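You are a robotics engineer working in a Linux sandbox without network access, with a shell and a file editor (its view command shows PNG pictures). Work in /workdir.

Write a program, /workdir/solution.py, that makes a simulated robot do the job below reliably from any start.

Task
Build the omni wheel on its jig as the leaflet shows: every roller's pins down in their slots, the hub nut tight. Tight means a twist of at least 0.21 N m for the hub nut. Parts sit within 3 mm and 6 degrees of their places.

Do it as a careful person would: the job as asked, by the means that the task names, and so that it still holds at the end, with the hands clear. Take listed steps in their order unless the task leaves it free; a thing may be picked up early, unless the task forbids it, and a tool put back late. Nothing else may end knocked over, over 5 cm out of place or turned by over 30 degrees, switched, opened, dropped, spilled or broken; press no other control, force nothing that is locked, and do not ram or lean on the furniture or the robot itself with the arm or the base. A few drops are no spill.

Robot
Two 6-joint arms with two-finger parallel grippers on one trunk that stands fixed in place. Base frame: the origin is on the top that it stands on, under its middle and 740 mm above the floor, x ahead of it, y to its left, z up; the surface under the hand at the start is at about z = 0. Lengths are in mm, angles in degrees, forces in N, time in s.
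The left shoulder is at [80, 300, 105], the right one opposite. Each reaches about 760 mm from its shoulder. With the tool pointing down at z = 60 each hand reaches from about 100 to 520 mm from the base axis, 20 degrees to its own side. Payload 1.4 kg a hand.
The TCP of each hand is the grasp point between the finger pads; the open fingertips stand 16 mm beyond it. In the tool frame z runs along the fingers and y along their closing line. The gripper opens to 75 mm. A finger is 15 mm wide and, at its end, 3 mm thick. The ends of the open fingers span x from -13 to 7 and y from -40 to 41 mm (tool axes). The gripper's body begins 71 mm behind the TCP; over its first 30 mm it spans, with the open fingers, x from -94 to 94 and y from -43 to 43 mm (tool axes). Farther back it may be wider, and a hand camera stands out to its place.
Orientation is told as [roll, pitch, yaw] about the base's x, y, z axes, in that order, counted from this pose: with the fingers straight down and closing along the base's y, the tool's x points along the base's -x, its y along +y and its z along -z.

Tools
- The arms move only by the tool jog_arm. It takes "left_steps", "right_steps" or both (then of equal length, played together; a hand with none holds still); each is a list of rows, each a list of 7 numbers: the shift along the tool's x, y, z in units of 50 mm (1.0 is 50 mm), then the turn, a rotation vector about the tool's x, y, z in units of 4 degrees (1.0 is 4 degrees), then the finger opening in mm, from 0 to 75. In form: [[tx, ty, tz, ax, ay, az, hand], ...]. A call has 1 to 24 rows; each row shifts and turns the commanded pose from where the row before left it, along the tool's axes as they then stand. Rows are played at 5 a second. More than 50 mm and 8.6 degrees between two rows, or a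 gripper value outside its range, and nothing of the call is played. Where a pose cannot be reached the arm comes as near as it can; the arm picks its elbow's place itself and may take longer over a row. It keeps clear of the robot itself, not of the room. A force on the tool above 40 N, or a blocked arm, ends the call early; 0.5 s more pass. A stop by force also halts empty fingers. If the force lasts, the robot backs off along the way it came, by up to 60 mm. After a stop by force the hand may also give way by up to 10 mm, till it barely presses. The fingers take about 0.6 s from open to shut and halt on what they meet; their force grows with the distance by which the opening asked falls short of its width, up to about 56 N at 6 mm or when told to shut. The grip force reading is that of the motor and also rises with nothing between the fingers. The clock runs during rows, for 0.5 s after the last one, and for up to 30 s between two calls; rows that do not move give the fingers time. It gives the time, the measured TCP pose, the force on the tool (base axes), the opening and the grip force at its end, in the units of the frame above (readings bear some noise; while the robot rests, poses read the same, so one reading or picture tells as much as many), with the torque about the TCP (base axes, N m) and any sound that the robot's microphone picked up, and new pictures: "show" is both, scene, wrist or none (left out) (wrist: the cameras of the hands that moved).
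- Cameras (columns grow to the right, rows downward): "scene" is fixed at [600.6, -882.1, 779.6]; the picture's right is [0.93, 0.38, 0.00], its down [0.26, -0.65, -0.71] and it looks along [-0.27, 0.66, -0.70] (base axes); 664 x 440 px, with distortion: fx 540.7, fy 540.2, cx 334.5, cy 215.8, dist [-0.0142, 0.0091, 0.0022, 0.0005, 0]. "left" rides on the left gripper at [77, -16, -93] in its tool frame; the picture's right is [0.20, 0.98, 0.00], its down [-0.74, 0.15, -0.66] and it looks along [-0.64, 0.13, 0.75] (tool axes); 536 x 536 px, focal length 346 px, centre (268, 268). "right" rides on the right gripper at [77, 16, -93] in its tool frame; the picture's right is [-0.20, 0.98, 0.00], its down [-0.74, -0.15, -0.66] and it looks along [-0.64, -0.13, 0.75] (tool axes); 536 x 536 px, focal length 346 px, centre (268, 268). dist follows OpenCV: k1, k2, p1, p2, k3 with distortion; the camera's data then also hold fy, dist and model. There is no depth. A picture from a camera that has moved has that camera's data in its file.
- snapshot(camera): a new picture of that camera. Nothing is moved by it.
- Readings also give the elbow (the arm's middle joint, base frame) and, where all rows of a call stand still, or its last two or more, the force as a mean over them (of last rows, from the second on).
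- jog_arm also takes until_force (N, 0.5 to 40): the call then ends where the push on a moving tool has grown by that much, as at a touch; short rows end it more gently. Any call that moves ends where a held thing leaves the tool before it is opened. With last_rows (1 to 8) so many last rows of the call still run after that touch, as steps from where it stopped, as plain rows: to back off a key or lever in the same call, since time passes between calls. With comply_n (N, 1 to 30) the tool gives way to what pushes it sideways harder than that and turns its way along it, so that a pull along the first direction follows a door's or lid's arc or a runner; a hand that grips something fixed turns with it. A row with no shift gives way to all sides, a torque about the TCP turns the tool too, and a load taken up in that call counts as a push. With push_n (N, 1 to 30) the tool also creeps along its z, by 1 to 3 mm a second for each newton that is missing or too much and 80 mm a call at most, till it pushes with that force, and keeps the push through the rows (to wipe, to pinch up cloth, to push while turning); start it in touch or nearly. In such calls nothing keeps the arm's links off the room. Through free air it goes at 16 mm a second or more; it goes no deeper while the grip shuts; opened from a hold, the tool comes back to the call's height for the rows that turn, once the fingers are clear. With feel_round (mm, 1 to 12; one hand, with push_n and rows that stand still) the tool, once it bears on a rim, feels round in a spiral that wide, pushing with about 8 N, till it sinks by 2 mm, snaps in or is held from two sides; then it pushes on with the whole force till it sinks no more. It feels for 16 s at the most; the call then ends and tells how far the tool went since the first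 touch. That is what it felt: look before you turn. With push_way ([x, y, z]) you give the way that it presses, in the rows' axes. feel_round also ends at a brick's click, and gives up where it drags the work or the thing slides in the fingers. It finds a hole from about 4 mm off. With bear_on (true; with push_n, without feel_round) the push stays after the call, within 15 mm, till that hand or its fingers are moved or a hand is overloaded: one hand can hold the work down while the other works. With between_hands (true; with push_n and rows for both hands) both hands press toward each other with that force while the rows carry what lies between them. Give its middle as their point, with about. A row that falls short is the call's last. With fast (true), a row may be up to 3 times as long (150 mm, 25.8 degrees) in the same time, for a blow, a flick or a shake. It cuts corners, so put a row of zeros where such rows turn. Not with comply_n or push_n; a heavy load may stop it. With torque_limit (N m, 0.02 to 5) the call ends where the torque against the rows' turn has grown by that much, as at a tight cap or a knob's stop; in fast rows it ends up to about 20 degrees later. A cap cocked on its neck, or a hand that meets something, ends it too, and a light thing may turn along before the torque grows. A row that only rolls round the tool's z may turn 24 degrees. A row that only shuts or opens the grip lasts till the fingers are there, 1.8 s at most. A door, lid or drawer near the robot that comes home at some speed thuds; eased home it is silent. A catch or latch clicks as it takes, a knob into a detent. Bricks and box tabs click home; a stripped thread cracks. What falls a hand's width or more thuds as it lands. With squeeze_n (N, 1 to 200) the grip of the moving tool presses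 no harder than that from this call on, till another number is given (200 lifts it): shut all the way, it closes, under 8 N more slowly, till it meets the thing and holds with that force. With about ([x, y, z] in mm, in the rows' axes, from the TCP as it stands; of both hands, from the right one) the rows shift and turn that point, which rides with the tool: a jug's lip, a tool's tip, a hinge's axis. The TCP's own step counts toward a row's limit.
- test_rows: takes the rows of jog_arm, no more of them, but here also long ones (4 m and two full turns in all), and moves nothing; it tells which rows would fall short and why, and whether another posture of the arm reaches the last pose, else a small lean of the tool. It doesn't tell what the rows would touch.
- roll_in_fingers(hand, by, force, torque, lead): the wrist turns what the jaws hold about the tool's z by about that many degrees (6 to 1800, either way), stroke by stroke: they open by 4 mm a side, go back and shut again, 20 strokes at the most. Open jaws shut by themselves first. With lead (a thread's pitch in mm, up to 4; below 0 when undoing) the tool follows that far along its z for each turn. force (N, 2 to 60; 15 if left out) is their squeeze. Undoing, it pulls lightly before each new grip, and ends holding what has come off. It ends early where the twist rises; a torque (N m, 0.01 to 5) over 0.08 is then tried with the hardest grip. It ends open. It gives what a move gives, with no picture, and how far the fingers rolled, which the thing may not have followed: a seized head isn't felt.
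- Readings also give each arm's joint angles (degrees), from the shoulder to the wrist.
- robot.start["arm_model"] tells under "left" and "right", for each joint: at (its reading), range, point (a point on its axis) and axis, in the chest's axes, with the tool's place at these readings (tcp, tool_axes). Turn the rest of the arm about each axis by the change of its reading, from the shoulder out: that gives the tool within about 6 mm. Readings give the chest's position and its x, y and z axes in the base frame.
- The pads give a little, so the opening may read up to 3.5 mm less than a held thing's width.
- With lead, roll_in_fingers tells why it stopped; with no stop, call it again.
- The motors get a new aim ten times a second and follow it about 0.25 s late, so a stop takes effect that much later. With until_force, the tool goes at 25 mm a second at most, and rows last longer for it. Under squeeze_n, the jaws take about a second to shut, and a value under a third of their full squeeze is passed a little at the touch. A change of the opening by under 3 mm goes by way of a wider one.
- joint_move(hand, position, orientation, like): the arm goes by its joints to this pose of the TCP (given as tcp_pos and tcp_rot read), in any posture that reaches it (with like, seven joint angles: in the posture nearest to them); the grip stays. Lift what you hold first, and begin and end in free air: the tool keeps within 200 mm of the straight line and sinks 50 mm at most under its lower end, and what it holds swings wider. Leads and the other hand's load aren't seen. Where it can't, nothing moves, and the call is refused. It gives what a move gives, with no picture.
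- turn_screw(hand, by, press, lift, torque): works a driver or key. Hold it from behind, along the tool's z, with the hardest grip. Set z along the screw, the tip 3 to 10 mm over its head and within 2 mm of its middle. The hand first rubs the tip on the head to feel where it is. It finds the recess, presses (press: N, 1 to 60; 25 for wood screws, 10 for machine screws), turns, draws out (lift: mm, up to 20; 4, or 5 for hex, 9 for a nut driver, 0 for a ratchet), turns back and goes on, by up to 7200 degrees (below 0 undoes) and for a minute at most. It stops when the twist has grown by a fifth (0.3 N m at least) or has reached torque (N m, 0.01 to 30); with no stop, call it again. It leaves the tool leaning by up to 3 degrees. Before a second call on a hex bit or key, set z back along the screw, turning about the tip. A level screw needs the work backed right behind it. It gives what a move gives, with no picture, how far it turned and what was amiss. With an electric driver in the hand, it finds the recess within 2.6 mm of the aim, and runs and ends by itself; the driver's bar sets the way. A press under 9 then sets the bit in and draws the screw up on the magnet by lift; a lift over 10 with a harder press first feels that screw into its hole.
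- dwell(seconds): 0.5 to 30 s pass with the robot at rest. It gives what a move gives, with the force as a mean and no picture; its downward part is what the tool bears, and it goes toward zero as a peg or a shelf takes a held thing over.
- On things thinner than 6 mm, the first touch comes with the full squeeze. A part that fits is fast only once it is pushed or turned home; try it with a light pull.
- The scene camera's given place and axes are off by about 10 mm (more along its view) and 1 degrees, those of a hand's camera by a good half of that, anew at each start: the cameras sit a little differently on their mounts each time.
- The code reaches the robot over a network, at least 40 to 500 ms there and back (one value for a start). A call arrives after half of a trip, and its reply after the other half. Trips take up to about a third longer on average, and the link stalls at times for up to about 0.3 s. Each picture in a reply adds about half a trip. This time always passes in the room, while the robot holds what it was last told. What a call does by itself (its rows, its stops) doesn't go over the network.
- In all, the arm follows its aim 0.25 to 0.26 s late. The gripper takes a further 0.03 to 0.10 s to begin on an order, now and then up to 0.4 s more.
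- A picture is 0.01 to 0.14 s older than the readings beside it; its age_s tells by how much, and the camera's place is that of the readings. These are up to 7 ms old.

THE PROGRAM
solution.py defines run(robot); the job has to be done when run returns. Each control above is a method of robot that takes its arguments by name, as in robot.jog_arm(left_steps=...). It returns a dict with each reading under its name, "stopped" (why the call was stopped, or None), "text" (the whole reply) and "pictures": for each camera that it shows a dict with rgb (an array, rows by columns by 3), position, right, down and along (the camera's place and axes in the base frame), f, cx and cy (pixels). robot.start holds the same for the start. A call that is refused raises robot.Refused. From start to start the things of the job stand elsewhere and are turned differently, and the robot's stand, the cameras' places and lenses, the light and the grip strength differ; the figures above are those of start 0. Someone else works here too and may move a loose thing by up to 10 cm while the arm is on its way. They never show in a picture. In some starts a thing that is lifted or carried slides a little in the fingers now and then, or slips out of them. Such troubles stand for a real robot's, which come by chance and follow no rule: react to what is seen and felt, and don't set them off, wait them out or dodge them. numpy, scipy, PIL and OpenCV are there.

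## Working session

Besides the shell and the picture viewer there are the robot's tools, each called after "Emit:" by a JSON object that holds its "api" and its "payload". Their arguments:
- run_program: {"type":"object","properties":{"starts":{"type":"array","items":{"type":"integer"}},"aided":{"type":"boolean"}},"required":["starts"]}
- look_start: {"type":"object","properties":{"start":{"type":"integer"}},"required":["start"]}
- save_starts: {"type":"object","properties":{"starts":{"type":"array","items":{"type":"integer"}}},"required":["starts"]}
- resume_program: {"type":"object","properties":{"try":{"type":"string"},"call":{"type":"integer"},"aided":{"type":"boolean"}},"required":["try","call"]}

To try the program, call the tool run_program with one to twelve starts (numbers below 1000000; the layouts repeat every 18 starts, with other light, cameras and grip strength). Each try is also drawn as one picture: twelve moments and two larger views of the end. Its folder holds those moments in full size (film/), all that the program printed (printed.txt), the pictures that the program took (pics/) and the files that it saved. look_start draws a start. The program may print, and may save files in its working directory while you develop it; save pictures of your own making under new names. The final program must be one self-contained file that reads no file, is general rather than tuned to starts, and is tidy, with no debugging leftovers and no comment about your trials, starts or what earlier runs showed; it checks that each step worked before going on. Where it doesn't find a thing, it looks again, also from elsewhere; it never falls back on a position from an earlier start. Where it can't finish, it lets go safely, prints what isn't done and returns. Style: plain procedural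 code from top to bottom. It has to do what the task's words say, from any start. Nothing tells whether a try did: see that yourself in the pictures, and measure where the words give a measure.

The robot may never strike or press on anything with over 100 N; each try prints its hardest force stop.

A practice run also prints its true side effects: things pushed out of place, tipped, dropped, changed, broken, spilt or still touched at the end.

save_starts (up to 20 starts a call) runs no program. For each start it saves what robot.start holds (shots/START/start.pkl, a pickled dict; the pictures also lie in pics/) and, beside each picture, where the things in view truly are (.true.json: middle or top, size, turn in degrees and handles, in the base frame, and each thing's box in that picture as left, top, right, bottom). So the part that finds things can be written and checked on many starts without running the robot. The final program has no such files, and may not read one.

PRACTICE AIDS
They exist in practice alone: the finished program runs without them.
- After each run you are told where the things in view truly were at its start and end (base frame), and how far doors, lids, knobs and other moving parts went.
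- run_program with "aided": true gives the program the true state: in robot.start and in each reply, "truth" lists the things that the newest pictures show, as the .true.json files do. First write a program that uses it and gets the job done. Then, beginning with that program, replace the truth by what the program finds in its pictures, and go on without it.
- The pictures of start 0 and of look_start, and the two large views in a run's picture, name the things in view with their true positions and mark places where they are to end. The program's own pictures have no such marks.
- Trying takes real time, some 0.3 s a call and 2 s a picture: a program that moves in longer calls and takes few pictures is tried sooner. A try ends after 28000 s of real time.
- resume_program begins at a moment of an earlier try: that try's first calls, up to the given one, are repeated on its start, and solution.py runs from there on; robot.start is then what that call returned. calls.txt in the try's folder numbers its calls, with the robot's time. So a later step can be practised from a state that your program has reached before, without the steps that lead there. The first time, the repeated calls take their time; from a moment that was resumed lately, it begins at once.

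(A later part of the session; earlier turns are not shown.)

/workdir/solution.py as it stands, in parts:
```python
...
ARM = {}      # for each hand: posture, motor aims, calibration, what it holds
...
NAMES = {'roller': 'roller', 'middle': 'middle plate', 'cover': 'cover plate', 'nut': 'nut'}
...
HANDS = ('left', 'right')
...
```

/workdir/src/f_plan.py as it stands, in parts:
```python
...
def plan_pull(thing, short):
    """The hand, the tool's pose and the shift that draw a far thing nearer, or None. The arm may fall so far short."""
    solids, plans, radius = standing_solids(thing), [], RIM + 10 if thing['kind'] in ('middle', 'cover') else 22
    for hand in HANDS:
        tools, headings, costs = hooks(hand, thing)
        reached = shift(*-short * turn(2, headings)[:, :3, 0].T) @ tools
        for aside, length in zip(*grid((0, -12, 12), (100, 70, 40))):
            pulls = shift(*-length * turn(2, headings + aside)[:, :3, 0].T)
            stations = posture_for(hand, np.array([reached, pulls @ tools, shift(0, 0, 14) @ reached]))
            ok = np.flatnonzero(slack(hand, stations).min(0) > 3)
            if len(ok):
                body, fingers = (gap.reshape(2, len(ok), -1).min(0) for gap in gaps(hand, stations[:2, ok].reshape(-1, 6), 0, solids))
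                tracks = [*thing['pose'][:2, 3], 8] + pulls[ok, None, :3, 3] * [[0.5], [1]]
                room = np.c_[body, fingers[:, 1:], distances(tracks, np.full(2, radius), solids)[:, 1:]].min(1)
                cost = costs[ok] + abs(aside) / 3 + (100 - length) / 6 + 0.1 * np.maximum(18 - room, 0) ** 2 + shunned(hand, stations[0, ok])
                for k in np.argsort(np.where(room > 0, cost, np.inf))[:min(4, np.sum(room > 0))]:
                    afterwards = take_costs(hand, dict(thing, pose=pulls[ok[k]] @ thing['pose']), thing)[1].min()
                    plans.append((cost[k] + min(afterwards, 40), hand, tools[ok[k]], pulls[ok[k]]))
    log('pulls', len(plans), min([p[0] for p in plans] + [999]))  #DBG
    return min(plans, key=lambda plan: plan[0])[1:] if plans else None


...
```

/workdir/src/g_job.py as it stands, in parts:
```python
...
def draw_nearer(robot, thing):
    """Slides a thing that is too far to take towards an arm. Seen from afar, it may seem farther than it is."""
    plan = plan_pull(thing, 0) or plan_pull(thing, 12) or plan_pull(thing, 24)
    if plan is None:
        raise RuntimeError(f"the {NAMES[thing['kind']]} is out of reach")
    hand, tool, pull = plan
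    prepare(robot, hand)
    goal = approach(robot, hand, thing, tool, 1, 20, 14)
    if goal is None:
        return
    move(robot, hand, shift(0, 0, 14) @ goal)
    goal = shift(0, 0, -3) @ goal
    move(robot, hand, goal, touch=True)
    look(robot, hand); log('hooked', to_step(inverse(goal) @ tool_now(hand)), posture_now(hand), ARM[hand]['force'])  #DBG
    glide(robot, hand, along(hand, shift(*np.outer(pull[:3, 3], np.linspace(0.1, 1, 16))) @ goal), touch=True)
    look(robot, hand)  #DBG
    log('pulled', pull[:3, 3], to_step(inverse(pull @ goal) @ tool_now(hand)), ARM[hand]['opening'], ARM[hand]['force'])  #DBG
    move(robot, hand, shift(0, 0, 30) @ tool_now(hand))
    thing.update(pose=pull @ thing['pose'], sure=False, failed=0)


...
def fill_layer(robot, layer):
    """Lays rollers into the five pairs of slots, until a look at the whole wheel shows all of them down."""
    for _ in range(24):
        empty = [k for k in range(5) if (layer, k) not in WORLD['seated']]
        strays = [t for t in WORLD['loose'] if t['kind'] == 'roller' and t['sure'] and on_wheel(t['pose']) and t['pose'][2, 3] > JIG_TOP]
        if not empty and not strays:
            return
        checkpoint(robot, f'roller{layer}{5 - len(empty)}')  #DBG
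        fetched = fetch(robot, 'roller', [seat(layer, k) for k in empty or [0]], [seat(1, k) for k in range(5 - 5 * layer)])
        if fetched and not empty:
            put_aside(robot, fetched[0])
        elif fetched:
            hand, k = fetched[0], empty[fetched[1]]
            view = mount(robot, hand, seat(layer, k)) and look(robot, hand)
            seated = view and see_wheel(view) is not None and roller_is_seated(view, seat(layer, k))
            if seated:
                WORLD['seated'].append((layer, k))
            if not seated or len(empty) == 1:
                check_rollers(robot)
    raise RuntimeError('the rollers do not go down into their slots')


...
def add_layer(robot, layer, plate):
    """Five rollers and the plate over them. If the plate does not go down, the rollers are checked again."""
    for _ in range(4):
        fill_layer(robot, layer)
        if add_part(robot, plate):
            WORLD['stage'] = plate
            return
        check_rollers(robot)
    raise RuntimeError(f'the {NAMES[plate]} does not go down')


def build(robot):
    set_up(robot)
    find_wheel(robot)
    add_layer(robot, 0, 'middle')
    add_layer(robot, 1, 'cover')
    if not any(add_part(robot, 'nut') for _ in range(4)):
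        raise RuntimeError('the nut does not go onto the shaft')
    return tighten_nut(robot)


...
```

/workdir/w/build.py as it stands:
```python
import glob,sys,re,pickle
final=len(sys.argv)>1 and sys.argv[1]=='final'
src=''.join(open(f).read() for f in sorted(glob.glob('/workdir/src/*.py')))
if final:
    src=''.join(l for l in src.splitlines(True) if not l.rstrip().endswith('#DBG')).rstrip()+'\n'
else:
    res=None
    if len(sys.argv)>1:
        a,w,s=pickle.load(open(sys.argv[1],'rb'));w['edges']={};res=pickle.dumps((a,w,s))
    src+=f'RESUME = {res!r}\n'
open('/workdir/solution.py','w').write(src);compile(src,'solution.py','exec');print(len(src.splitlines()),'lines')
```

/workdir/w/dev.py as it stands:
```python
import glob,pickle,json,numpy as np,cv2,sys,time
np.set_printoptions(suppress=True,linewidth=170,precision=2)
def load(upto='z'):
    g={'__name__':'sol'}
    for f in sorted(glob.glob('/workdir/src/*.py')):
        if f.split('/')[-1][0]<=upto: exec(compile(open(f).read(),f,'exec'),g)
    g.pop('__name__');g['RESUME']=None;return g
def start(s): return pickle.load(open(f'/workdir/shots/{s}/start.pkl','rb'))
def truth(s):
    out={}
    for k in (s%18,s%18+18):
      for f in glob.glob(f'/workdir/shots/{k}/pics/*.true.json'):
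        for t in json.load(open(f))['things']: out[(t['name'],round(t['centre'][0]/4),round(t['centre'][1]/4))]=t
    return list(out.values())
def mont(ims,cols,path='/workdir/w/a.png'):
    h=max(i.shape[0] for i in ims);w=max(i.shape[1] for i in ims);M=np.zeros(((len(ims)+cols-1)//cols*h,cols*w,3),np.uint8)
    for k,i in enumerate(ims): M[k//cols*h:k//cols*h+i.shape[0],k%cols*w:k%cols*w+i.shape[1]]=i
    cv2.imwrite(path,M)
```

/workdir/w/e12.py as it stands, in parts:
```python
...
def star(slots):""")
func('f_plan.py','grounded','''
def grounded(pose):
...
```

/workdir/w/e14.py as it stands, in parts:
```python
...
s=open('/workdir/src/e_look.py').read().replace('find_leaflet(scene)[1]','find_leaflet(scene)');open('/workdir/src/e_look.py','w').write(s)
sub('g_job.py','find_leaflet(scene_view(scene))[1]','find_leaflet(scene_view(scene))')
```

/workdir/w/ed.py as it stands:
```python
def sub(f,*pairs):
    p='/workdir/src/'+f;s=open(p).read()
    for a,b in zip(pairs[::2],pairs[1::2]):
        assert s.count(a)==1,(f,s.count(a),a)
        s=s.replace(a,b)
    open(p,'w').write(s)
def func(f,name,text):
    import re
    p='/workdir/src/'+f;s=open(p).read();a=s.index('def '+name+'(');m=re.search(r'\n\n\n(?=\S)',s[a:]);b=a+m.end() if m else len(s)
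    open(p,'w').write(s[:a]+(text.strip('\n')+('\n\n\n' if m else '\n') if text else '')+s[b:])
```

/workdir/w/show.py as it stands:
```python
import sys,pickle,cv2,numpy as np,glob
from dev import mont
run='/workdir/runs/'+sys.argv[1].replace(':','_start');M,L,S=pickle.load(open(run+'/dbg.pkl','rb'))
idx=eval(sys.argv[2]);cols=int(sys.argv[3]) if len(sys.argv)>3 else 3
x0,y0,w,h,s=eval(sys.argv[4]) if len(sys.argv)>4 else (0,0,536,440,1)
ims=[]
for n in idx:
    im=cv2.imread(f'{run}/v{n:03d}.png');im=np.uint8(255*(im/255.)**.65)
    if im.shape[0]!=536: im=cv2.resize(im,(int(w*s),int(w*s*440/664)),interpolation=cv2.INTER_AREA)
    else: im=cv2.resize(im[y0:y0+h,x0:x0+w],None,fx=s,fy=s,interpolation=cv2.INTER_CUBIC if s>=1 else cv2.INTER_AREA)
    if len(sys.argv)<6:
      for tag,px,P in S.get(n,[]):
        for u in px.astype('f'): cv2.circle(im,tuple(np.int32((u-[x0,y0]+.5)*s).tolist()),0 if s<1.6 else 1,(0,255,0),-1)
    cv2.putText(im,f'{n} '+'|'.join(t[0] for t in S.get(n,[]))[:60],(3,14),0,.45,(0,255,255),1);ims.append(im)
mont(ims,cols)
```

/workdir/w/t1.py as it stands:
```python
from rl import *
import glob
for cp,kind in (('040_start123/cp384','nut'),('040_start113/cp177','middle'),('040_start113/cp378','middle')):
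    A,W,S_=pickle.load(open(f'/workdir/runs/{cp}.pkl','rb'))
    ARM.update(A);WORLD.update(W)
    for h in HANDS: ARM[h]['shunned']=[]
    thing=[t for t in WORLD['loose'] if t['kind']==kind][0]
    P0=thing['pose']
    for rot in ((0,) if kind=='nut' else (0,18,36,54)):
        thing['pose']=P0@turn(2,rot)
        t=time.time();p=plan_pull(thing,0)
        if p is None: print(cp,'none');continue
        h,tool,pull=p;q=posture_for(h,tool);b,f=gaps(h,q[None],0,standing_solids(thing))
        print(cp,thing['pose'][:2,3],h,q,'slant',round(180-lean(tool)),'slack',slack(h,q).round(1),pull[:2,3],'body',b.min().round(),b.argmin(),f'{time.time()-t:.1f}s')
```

```bash
cd /workdir/w; cat > e1.py <<'E'
from ed import *
sub('g_job.py','''    if plan is None:
        raise RuntimeError(f"the {NAMES[thing['kind']]} is out of reach")
''','''    if plan is None:
        return thing.update(sure=False, failed=0)
''',
"raise RuntimeError(f'the {NAMES[plate]} does not go down')","raise RuntimeError(f'the {NAMES[plate]} is out of reach or does not go down')",
"raise RuntimeError('the nut does not go onto the shaft')","raise RuntimeError('the nut is out of reach or does not go onto the shaft')",
"raise RuntimeError('the rollers do not go down into their slots')","raise RuntimeError('a roller is out of reach or does not go down into its slots')")
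E
python3 e1.py; cd ..; python3 w/build.py runs/040_start113/cp167.pkl; cat >> solution.py <<'E'
_fill = fill_layer
def fill_layer(robot, layer):
    if layer == 1: raise RuntimeError('test ends')
    _fill(robot, layer)
E
```

```text
2233 lines
```

Emit:
{"api": "resume_program", "payload": {"try": "040_start113", "call": 167}}

```text
start 113: the program ran to its end; ended at 425 s after 72 calls; force stops 0; side effects: none; picture: runs/041_start113/film.png
truly, at the start (base frame, mm): middle spoke plate middle [729.0, 2.0, 16.0], turned 104.0 degrees; cover plate middle [202.0, -130.0, 10.0], turned 166.0 degrees; roller middle [606.0, 126.0, 16.0], turned 174.0 degrees; roller middle [560.0, 131.0, 16.0], turned 174.0 degrees; roller middle [514.0, 136.0, 16.0], turned 174.0 degrees; roller middle [469.0, 141.0, 16.0], turned 174.0 degrees; roller middle [423.0, 147.0, 16.0], turned 174.0 degrees; roller middle [297.0, 15.0, 16.0], turned -173.0 degrees; roller middle [252.0, 9.0, 16.0], turned -173.0 degrees; roller middle [206.0, 3.0, 16.0], turned -173.0 degrees; roller middle [160.0, -2.0, 16.0], turned -173.0 degrees; roller middle [115.0, -8.0, 16.0], turned -173.0 degrees; hub nut middle [65.0, 81.0, 8.0], turned 48.0 degrees; leaflet middle [355.0, -348.0, 133.0], turned -173.0 degrees; wheel hub middle [401.0, -40.0, 72.0], turned 180.0 degrees; roller holder middle [514.0, 136.0, 9.0], turned 174.0 degrees
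truly, at the end (base frame, mm): middle spoke plate middle [400.0, -40.0, 70.0], turned 108.0 degrees; cover plate middle [202.0, -130.0, 10.0], turned 166.0 degrees; roller middle [606.0, 126.0, 16.0], turned 174.0 degrees; roller middle [560.0, 131.0, 16.0], turned 174.0 degrees; roller middle [515.0, 136.0, 16.0], turned 174.0 degrees; roller middle [385.0, 6.0, 51.0], turned -73.0 degrees; roller middle [351.0, -40.0, 51.0], turned 179.0 degrees; roller middle [385.0, -86.0, 51.0], turned 72.0 degrees; roller middle [252.0, 9.0, 16.0], turned -173.0 degrees; roller middle [440.0, -12.0, 51.0], turned 36.0 degrees; roller middle [439.0, -69.0, 51.0], turned 143.0 degrees; roller middle [115.0, -9.0, 16.0], turned -173.0 degrees; hub nut middle [65.0, 81.0, 8.0], turned 48.0 degrees; leaflet middle [355.0, -348.0, 133.0], turned -173.0 degrees; wheel hub middle [401.0, -40.0, 72.0], turned 180.0 degrees; roller holder middle [206.0, 3.0, 9.0], turned -173.0 degrees
Not finished: test ends. Still to mount: 5 rollers and the cover plate; the nut is not tight.
```

```bash
cd /workdir/w; grep -v "miss\|sink\|line up" ../runs/041_start113/log.txt | cut -c1-190 | head -50; python3 show.py 041:113 "range(70,82)" 4 "(0,0,536,536,0.62)"
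```

```text
 296.6 c167 p69 CHECKPOINT middle cpu 2
 296.6 c167 p69 travel left [ -19.0   56.0   44.0   40.0    3.0 -104.0] 1
 301.6 c169 p70 PLAN middle inf [731.1  -3.6   1.3] 0
 301.6 c169 p70 pulls 72 61.09
 301.6 c169 p70 park left [ 30.0 -18.0 110.0  78.0   0.0 -80.0] True
 308.5 c170 p70 travel right [28.0 19.0 80.0 73.0 -1.0 99.0] 1
 312.3 c172 p71 travel right [ 20.0  60.0  49.0  22.0 -15.0 -97.0] 2
 320.1 c175 p72 take middle [  4.1  -8.0 -48.1   0.2  -0.1   0.1] at [731.2   3.0   3.0] [ 0.0 -0.0  1.0]
 322.1 c177 p73 take middle [  3.3 -11.2 -30.2   0.5  -0.1  -0.0] at [730.5   5.3   3.5] [ 0.0 -0.0  1.0]
 325.9 c180 p74 hooked [ 1.4 -3.4 -2.6  0.6  0.1 -0.2] [ 21.6  75.7  24.9  29.1 -13.2 -96.1] [-2.1 -1.4  0.5]
 330.8 c182 p75 pulled [-77.8 -62.8  -0.0] [-0.6 -4.5  1.2  1.0  0.4 -0.2] 0.00 [-0.4 -0.2 -0.1]
 332.9 c183 p75 CHECKPOINT middle cpu 5
 332.9 c183 p75 travel right [  29.0   40.0   63.0   45.0    3.0 -103.0] 1
 335.3 c185 p76 PLAN middle 44.56 [663.4 -52.0   3.0] 0
 335.3 c185 p76 park right [ 20.0 -18.0 110.0  78.0   0.0   0.0] True
 340.3 c187 p77 RELAY 23.60 [292.0 152.0   0.0]
 340.3 c187 p77 travel right [22.0 52.0 49.0 34.0 -1.0 -1.0] 1
 344.6 c189 p78 take middle [ -2.5  -2.0 -44.2   0.1   0.6   0.2] at [662.2 -51.8   1.3] [ 0.0 -0.0  1.0]
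 347.0 c191 p79 take middle [-9.9 -2.7 -8.2  0.0 -0.4  0.1] at [661.4 -49.6   1.1] [ 0.0 -0.0  1.0]
 349.3 c192 p79 take settled [-0.4 -0.6 -1.2 -0.0  0.2 -0.0] [22.4 63.4 36.2 35.5 -0.6 -0.6]
 352.9 c195 p80 held 24.10 [-0.5  0.5 -2.6  0.2  0.2 -0.2]
 352.9 c195 p80 travel right [68.0 27.0 94.0 19.0 22.0 24.0] 3
 369.2 c205 p83 CHECKPOINT middle cpu 7
 369.2 c205 p83 park right [ 20.0 -18.0 110.0  78.0   0.0   0.0] True
 372.9 c206 p83 travel left [-19.0 -13.0 118.0  67.0   2.0 -96.0] 1
 375.5 c208 p84 PLAN middle 10.93 [295.7 152.9  -0.6] 0
 375.5 c208 p84 park left [ 30.0 -18.0 110.0  78.0   0.0 -80.0] True
 378.8 c209 p84 park left [ 40.0 -18.0 110.0  78.0   0.0 -80.0] True
 380.6 c210 p84 travel right [63.0 58.0 26.0 82.0  4.0 14.0] 1
 384.4 c212 p85 take middle [  0.9  -1.4 -45.2  -0.4  -0.1  -0.1] at [295.5 153.5   3.2] [0.0 0.0 1.0]
 386.8 c214 p86 take middle [ 1.3  0.8 -3.7 -0.1  0.7 -0.1] at [295.3 153.7   3.7] [0.0 0.0 1.0]
 388.7 c215 p86 take settled [-0.6  0.4 -0.8 -0.3 -0.1  0.0] [62.8 57.9 36.1 71.7  4.0 14.2]
 392.3 c218 p87 held 25.00 [ 0.6  0.1 -0.6  0.1 -0.6 -0.4]
 392.3 c218 p87 travel right [ 38.0  36.0  48.0  82.0  -2.0 -10.0] 3
 421.3 c238 p97 IN PLACE middle [0.4 1.0 0.6 0.2 0.1 0.1]
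 421.3 c238 p97 IN PLACE middle [0.4 1.0 0.6 0.2 0.1 0.1]
 421.3 c238 p97 STRAYS middle []
 421.3 c238 p97 IN PLACE middle [0.4 1.0 0.6 0.2 0.1 0.1]
 421.3 c238 p97 TROUBLE Traceback (most recent call last):
  File "solution.py", line 2184, in run
    print(f'The wheel is built; the nut took a twist of {build(robot):.2f} N m.')
                                                         ~~~~~^^^^^^^
  File "solution.py", line 2163, in build
    add_layer(robot, 1, 'cover')
    ~~~~~~~~~^^^^^^^^^^^^^^^^^^^
  File "solution.py", line 2221, in <lambda>
    return lambda *a: None if done(*a) else f(*a)  #DBG
                                            ~^^^^
  File "solution.py", line 2151, in add_layer
    fill_layer(robot, layer)
```

View /workdir/w/a.png

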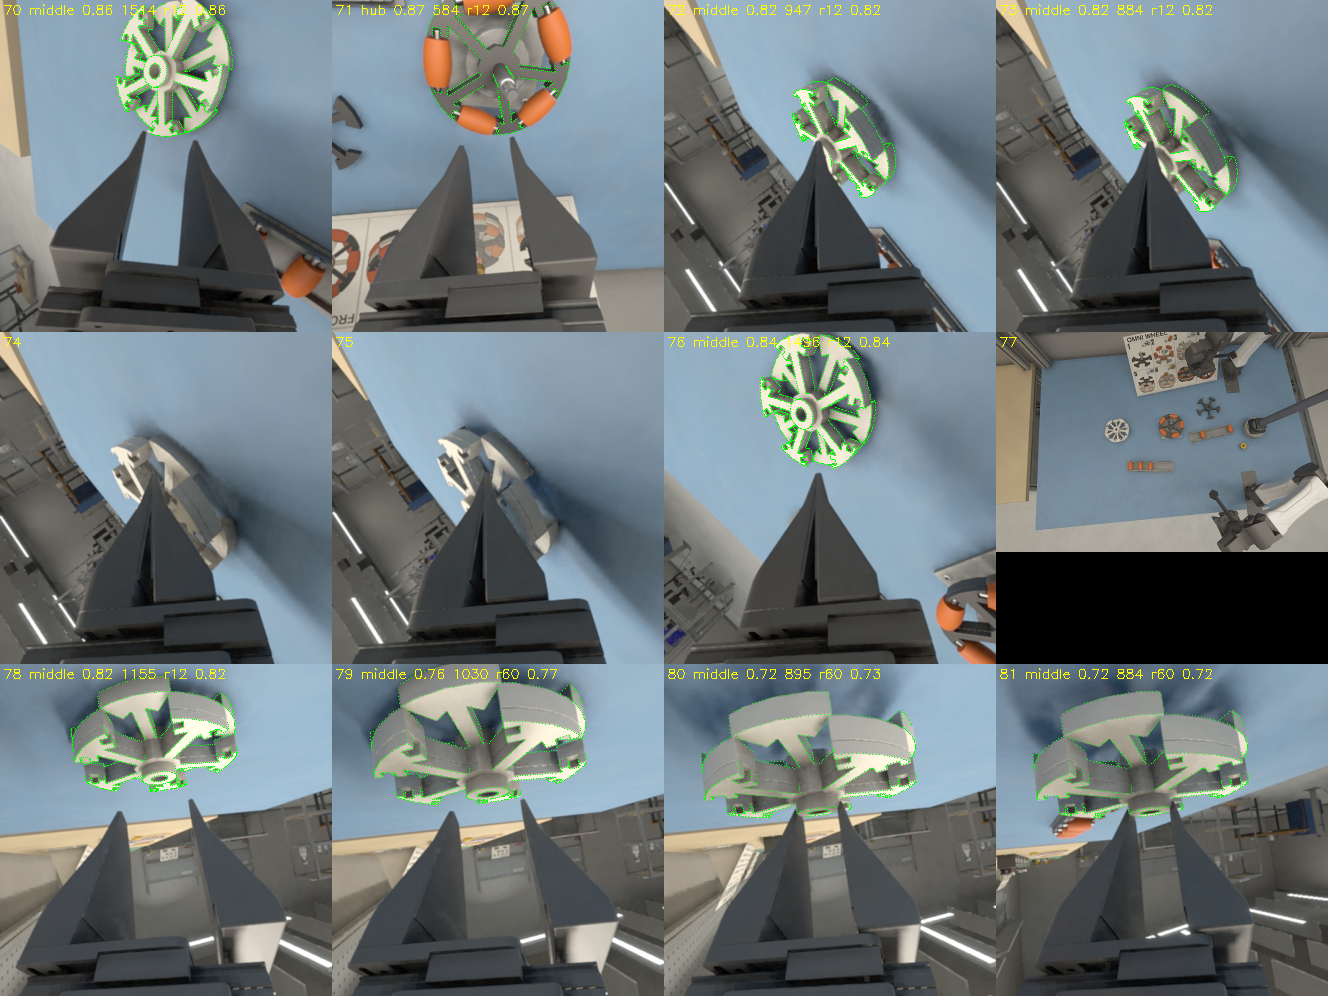

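```bash
cd /workdir; ls runs/040_start113/cp2* runs/040_start123/cp3*; python3 w/build.py runs/040_start113/cp234.pkl; cat >> solution.py <<'E'
_fill = fill_layer
def fill_layer(robot, layer):
    if layer == 1: raise RuntimeError('test ends')
    for h in HANDS: ARM[h]['shunned'] = []
    _fill(robot, layer)
E
```

```text
runs/040_start113/cp203.pkl
runs/040_start113/cp211.pkl
runs/040_start113/cp227.pkl
runs/040_start113/cp234.pkl
runs/040_start113/cp245.pkl
runs/040_start113/cp256.pkl
runs/040_start113/cp262.pkl
runs/040_start113/cp267.pkl
runs/040_start113/cp275.pkl
runs/040_start113/cp283.pkl
runs/040_start113/cp29.pkl
runs/040_start113/cp291.pkl
runs/040_start113/cp299.pkl
runs/040_start123/cp30.pkl
runs/040_start123/cp307.pkl
runs/040_start123/cp343.pkl
runs/040_start123/cp381.pkl
runs/040_start123/cp384.pkl
2233 lines
```

Emit:
{"api": "resume_program", "payload": {"try": "040_start113", "call": 234}}

```text
start 113: the program ran to its end; ended at 575 s after 69 calls; force stops 0; side effects: none; picture: runs/042_start113/film.png
truly, at the start (base frame, mm): middle spoke plate middle [729.0, 2.0, 16.0], turned 104.0 degrees; cover plate middle [202.0, -130.0, 10.0], turned 166.0 degrees; roller middle [606.0, 126.0, 16.0], turned 174.0 degrees; roller middle [560.0, 131.0, 16.0], turned 174.0 degrees; roller middle [514.0, 136.0, 16.0], turned 174.0 degrees; roller middle [469.0, 141.0, 16.0], turned 174.0 degrees; roller middle [423.0, 147.0, 16.0], turned 174.0 degrees; roller middle [297.0, 15.0, 16.0], turned -173.0 degrees; roller middle [252.0, 9.0, 16.0], turned -173.0 degrees; roller middle [206.0, 3.0, 16.0], turned -173.0 degrees; roller middle [160.0, -2.0, 16.0], turned -173.0 degrees; roller middle [115.0, -8.0, 16.0], turned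 -173.0 degrees; hub nut middle [65.0, 81.0, 8.0], turned 48.0 degrees; leaflet middle [355.0, -348.0, 133.0], turned -173.0 degrees; wheel hub middle [401.0, -40.0, 72.0], turned 180.0 degrees; roller holder middle [514.0, 136.0, 9.0], turned 174.0 degrees
truly, at the end (base frame, mm): middle spoke plate middle [400.0, -40.0, 70.0], turned 180.0 degrees; cover plate middle [202.0, -130.0, 10.0], turned 166.0 degrees; roller middle [606.0, 126.0, 16.0], turned 174.0 degrees; roller middle [560.0, 131.0, 16.0], turned 174.0 degrees; roller middle [515.0, 136.0, 16.0], turned 174.0 degrees; roller middle [385.0, 6.0, 51.0], turned -72.0 degrees; roller middle [351.0, -40.0, 51.0], turned -180.0 degrees; roller middle [385.0, -87.0, 51.0], turned 72.0 degrees; roller middle [252.0, 9.0, 16.0], turned -173.0 degrees; roller middle [440.0, -11.0, 51.0], turned 36.0 degrees; roller middle [439.0, -69.0, 51.0], turned 144.0 degrees; roller middle [115.0, -9.0, 16.0], turned -173.0 degrees; hub nut middle [65.0, 81.0, 8.0], turned 48.0 degrees; leaflet middle [355.0, -348.0, 133.0], turned -173.0 degrees; wheel hub middle [401.0, -40.0, 72.0], turned 180.0 degrees; roller holder middle [206.0, 3.0, 9.0], turned -173.0 degrees
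Not finished: test ends. Still to mount: 5 rollers and the cover plate; the nut is not tight.
```

```bash
cd /workdir; grep -v "miss\|sink\|line up\|travel\|park" runs/042_start113/log.txt | cut -c1-190 | head -30; python3 w/build.py runs/040_start123/cp381.pkl
```

```text
 447.9 c234 p93 CHECKPOINT middle cpu 1
 447.9 c234 p93 PLAN middle inf [746.1  16.9  -0.6] 0
 447.9 c234 p93 pulls 72 65.10
 461.9 c239 p95 take middle [ -4.7   4.4 -44.4   0.6   0.7  -0.3] at [746.5  23.7   3.9] [ 0.0 -0.0  1.0]
 464.3 c241 p96 take middle [ -1.2  14.8 -28.3  -0.4  -0.0  -0.1] at [745.5  25.6   3.7] [ 0.0 -0.0  1.0]
 468.1 c244 p97 hooked [ 0.7  7.6 -2.0 -0.9 -0.1  0.2] [22.8 75.8 26.6 23.3  9.7 92.1] [-1.7 -1.5  0.7]
 473.0 c246 p98 pulled [-98.0 -19.8  -0.0] [-0.5  4.5  0.5 -1.1  0.0  0.3] 0.10 [-0.6  0.3  0.5]
 475.1 c247 p98 CHECKPOINT middle cpu 4
 484.6 c250 p99 PLAN middle 48.95 [658.6  -0.4   0.1] 0
 489.3 c252 p100 RELAY 23.94 [220.0 152.0   0.0]
 494.5 c254 p101 take middle [ -4.3  -4.7 -46.7  -0.7   0.2  -0.5] at [657.3   4.8   2.6] [ 0.0 -0.0  1.0]
 496.9 c256 p102 take middle [-7.2  0.1 -6.0 -0.1 -0.2  0.0] at [657.0   5.6   2.1] [0.0 0.0 1.0]
 500.6 c258 p102 take settled [ 0.6  0.5 -0.0  0.0  0.4 -0.0] [28.8 66.4 32.6 31.9  8.3  7.3]
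 504.7 c261 p103 held 24.10 [-6.0  1.4 -1.9 -0.1 -0.4  3.6]
 509.4 c262 p103 STOP stopped in row 18 (right hand): the held thing left the tool; the commanded pose is now the measured one [] 0.10 [-0.7 -0.2  0.2]
 512.8 c265 p104 CHECKPOINT middle cpu 6
 519.1 c268 p105 PLAN middle 10.57 [219.8 144.9   0.6] 0
 528.5 c272 p106 take middle [ -0.1  -1.1 -44.1  -0.2   0.2   0.1] at [219.8 146.2   4.0] [0.0 0.0 1.0]
 530.8 c274 p107 take middle [-0.2 -1.3 -7.3  0.0  0.3  0.0] at [218.3 147.0   4.2] [0.0 0.0 1.0]
 535.8 c277 p107 take settled [-0.6  0.2 -1.0  0.0  0.2  0.0] [70.6 43.9 61.4 60.7  5.3 21.2]
 539.9 c280 p108 held 24.30 [-0.5  0.6 -0.1 -0.2 -0.4 -0.0]
 571.1 c302 p119 IN PLACE middle [ 0.8  1.2  0.2 -0.2  0.2  0.1]
 571.1 c302 p119 IN PLACE middle [ 0.8  1.2  0.2 -0.2  0.2  0.1]
 571.1 c302 p119 STRAYS middle []
 571.1 c302 p119 IN PLACE middle [ 0.8  1.2  0.2 -0.2  0.2  0.1]
 571.1 c302 p119 TROUBLE Traceback (most recent call last):
  File "solution.py", line 2184, in run
    print(f'The wheel is built; the nut took a twist of {build(robot):.2f} N m.')
                                                         ~~~~~^^^^^^^
  File "solution.py", line 2163, in build
2233 lines
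```

Emit:
{"api": "resume_program", "payload": {"try": "040_start123", "call": 381}}

```text
start 123: the program ran to its end; ended at 992 s after 176 calls; force stops 0; side effects: none; picture: runs/043_start123/film.png
truly, at the start (base frame, mm): middle spoke plate middle [232.0, 141.0, 16.0], turned 35.0 degrees; cover plate middle [481.0, 142.0, 10.0], turned 95.0 degrees; roller middle [199.0, -67.0, 16.0], turned -22.0 degrees; roller middle [241.0, -84.0, 16.0], turned -22.0 degrees; roller middle [284.0, -101.0, 16.0], turned -22.0 degrees; roller middle [327.0, -119.0, 16.0], turned -22.0 degrees; roller middle [369.0, -136.0, 16.0], turned -22.0 degrees; roller middle [467.0, -136.0, 16.0], turned 11.0 degrees; roller middle [512.0, -127.0, 16.0], turned 11.0 degrees; roller middle [557.0, -119.0, 16.0], turned 11.0 degrees; roller middle [603.0, -110.0, 16.0], turned 11.0 degrees; roller middle [648.0, -101.0, 16.0], turned 11.0 degrees; hub nut middle [742.0, 240.0, 8.0], turned -52.0 degrees; leaflet middle [400.0, 355.0, 133.0], turned -3.0 degrees; wheel hub middle [399.0, 40.0, 72.0], turned 0.0 degrees; roller holder middle [284.0, -101.0, 9.0], turned -22.0 degrees
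truly, at the end (base frame, mm): middle spoke plate middle [400.0, 40.0, 70.0], turned 141.0 degrees; cover plate middle [400.0, 41.0, 88.0], turned 69.0 degrees; roller middle [388.0, 87.0, 75.0], turned 105.0 degrees; roller middle [418.0, 86.0, 51.0], turned 70.0 degrees; roller middle [449.0, 38.0, 51.0], turned -3.0 degrees; roller middle [413.0, -7.0, 51.0], turned -74.0 degrees; roller middle [362.0, 70.0, 51.0], turned -38.0 degrees; roller middle [438.0, 9.0, 75.0], turned -39.0 degrees; roller middle [382.0, -6.0, 75.0], turned 69.0 degrees; roller middle [351.0, 43.0, 75.0], turned -3.0 degrees; roller middle [441.0, 67.0, 75.0], turned 33.0 degrees; hub nut middle [400.0, 40.0, 105.0], turned -120.0 degrees; leaflet middle [400.0, 355.0, 133.0], turned -3.0 degrees; wheel hub middle [399.0, 40.0, 72.0], turned -2.0 degrees; roller holder middle [285.0, -102.0, 9.0], turned -22.0 degrees; roller holder middle [555.0, -119.0, 9.0], turned 11.0 degrees
The wheel is built; the nut took a twist of 0.55 N m.
```

```bash
cd /workdir; grep -v "miss\|sink\|line up\|park\|regrip\|turned\|IN PLACE\|nut None" runs/043_start123/log.txt | cut -c1-190 | head -40
```

```text
 618.7 c381 p158 CHECKPOINT nut cpu 2
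 618.7 c381 p158 travel left [  -6.0   25.0   68.0   47.0    0.0 -108.0] 3
 624.3 c383 p159 collar 3.01 0 -24.40
 624.3 c383 p159 PLAN nut inf [748.4 244.3  -1.3] 0
 624.3 c383 p159 pulls 18 94.96
 624.3 c383 p159 travel left [-12.0  61.0  51.0  18.0 -39.0 -93.0] 3
 628.5 c385 p160 collar 0.79 0 -10.00
 628.5 c385 p160 take nut [ -9.1 -18.5 -38.4   0.1   0.1  -0.5] at [743.5 240.0   1.5] [0.0 0.0 1.0]
 630.5 c387 p161 collar 0.81 0 -18.40
 630.5 c387 p161 take nut [ -2.9 -13.4 -29.5   0.0   0.1  -0.4] at [743.8 242.5   2.2] [0.0 0.0 1.0]
 634.4 c390 p162 hooked [ 0.3 -8.3 -2.9  0.8  0.2 -0.5] [ -9.7  70.1  40.6  17.6 -37.6 -91.5] [ 2.6 -0.9  0.5]
 639.1 c392 p163 pulled [-81.5 -57.9  -0.0] [-0.1 -8.5  0.5  1.1 -0.2 -1.1] 0.00 [ 0.8 -0.6  0.9]
 641.2 c393 p163 CHECKPOINT nut cpu 3
 641.2 c393 p163 travel left [  -6.0   46.0   47.0   63.0    2.0 -104.0] 2
 644.7 c395 p164 collar 2.94 0 -24.00
 644.7 c395 p164 PLAN nut 9.22 [666.6 185.3   2.5] 0
 644.7 c395 p164 travel left [-10.0  48.0  59.0  34.0   1.0   1.0] 2
 649.6 c397 p165 collar 0.58 0 -12.00
 649.6 c397 p165 take nut [ -7.4   0.1 -45.0  -0.2  -0.2  -0.2] at [665.3 186.5  -0.3] [0.0 0.0 1.0]
 652.0 c399 p166 collar 0.71 3.00 -18.00
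 652.0 c399 p166 take nut [-11.7   1.2  -9.3  -0.2  -0.7  -0.1] at [664.4 186.3   0.3] [0.0 0.0 1.0]
 657.5 c402 p166 take settled [-0.1 -0.2 -0.1 -0.3  0.1 -0.2] [-10.4  56.0  52.3  31.8   1.4   1.2]
 661.0 c405 p167 held 28.60 [ 2.1  0.3 -0.5  0.7 -0.8  0.0]
 661.0 c405 p167 travel left [-37.0   8.0  98.0  35.0   0.0  -1.0] 3
 691.8 c426 p177 STRAYS nut []
 691.8 c426 p177 CHECKPOINT tighten cpu 6
 691.8 c426 p177 strokes left [   7.9    0.0   19.5   -0.0 -150.0   -0.0] 36.00 144.00
 694.1 c427 p177 travel left [-45.0  34.0  55.0  86.0 -30.0 -80.0] 2
 976.0 c548 p195   twist 4 0.13 -3.09 28.10
 977.6 c549 p195   twist 8 0.26 -6.24 28.00
 979.2 c550 p195   twist 12 0.31 -10.02 28.00
 980.8 c551 p195   twist 16 0.41 -13.49 28.00
 982.5 c552 p195   twist 20 0.36 -17.36 28.10
 984.1 c553 p195   twist 24 0.42 -21.13 28.10
 985.7 c554 p195   twist 28 0.55 -24.66 28.10
 992.3 c557 p195 CHECKPOINT end cpu 12
```

```bash
cd /workdir/w; cat > e1.py <<'E'
from ed import *
sub('f_plan.py',"(100, 70, 40))):","(140, 100, 70, 40))):","(100 - length) / 6","(140 - length) / 8")
E
python3 e1.py; python3 t1.py; cd ..; python3 w/build.py
```

```text
040_start123/cp384 [747.9 243.6] left [ -9.4  71.7  38.2  19.1 -37.5 -91.3] slant 60 slack 16.9 [-114.2  -80.9] body 9.0 7 1.3s
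040_start113/cp177 [728.7   6.6] right [23.6 72.3 32.5 24.2 -0.9 84.3] slant 51 slack 12.5 [-127.2  -58.5] body 27.0 7 2.5s
040_start113/cp177 [728.7   6.6] right [  24.5   71.8   30.6   33.3  -20.5 -104.7] slant 48 slack 10.6 [ -84.8 -111.4] body 28.0 6 2.5s
040_start113/cp177 [728.7   6.6] right [21.6 69.3 36.1 26.9  6.6 91.0] slant 48 slack 16.1 [-136.6  -30.8] body 26.0 7 2.5s
040_start113/cp177 [728.7   6.6] right [18.8 71.4 34.4 23.3 -1.5 83.8] slant 51 slack 14.4 [-130.9  -49.5] body 20.0 7 2.5s
040_start113/cp378 none
040_start113/cp378 none
040_start113/cp378 none
040_start113/cp378 none
2233 lines
```

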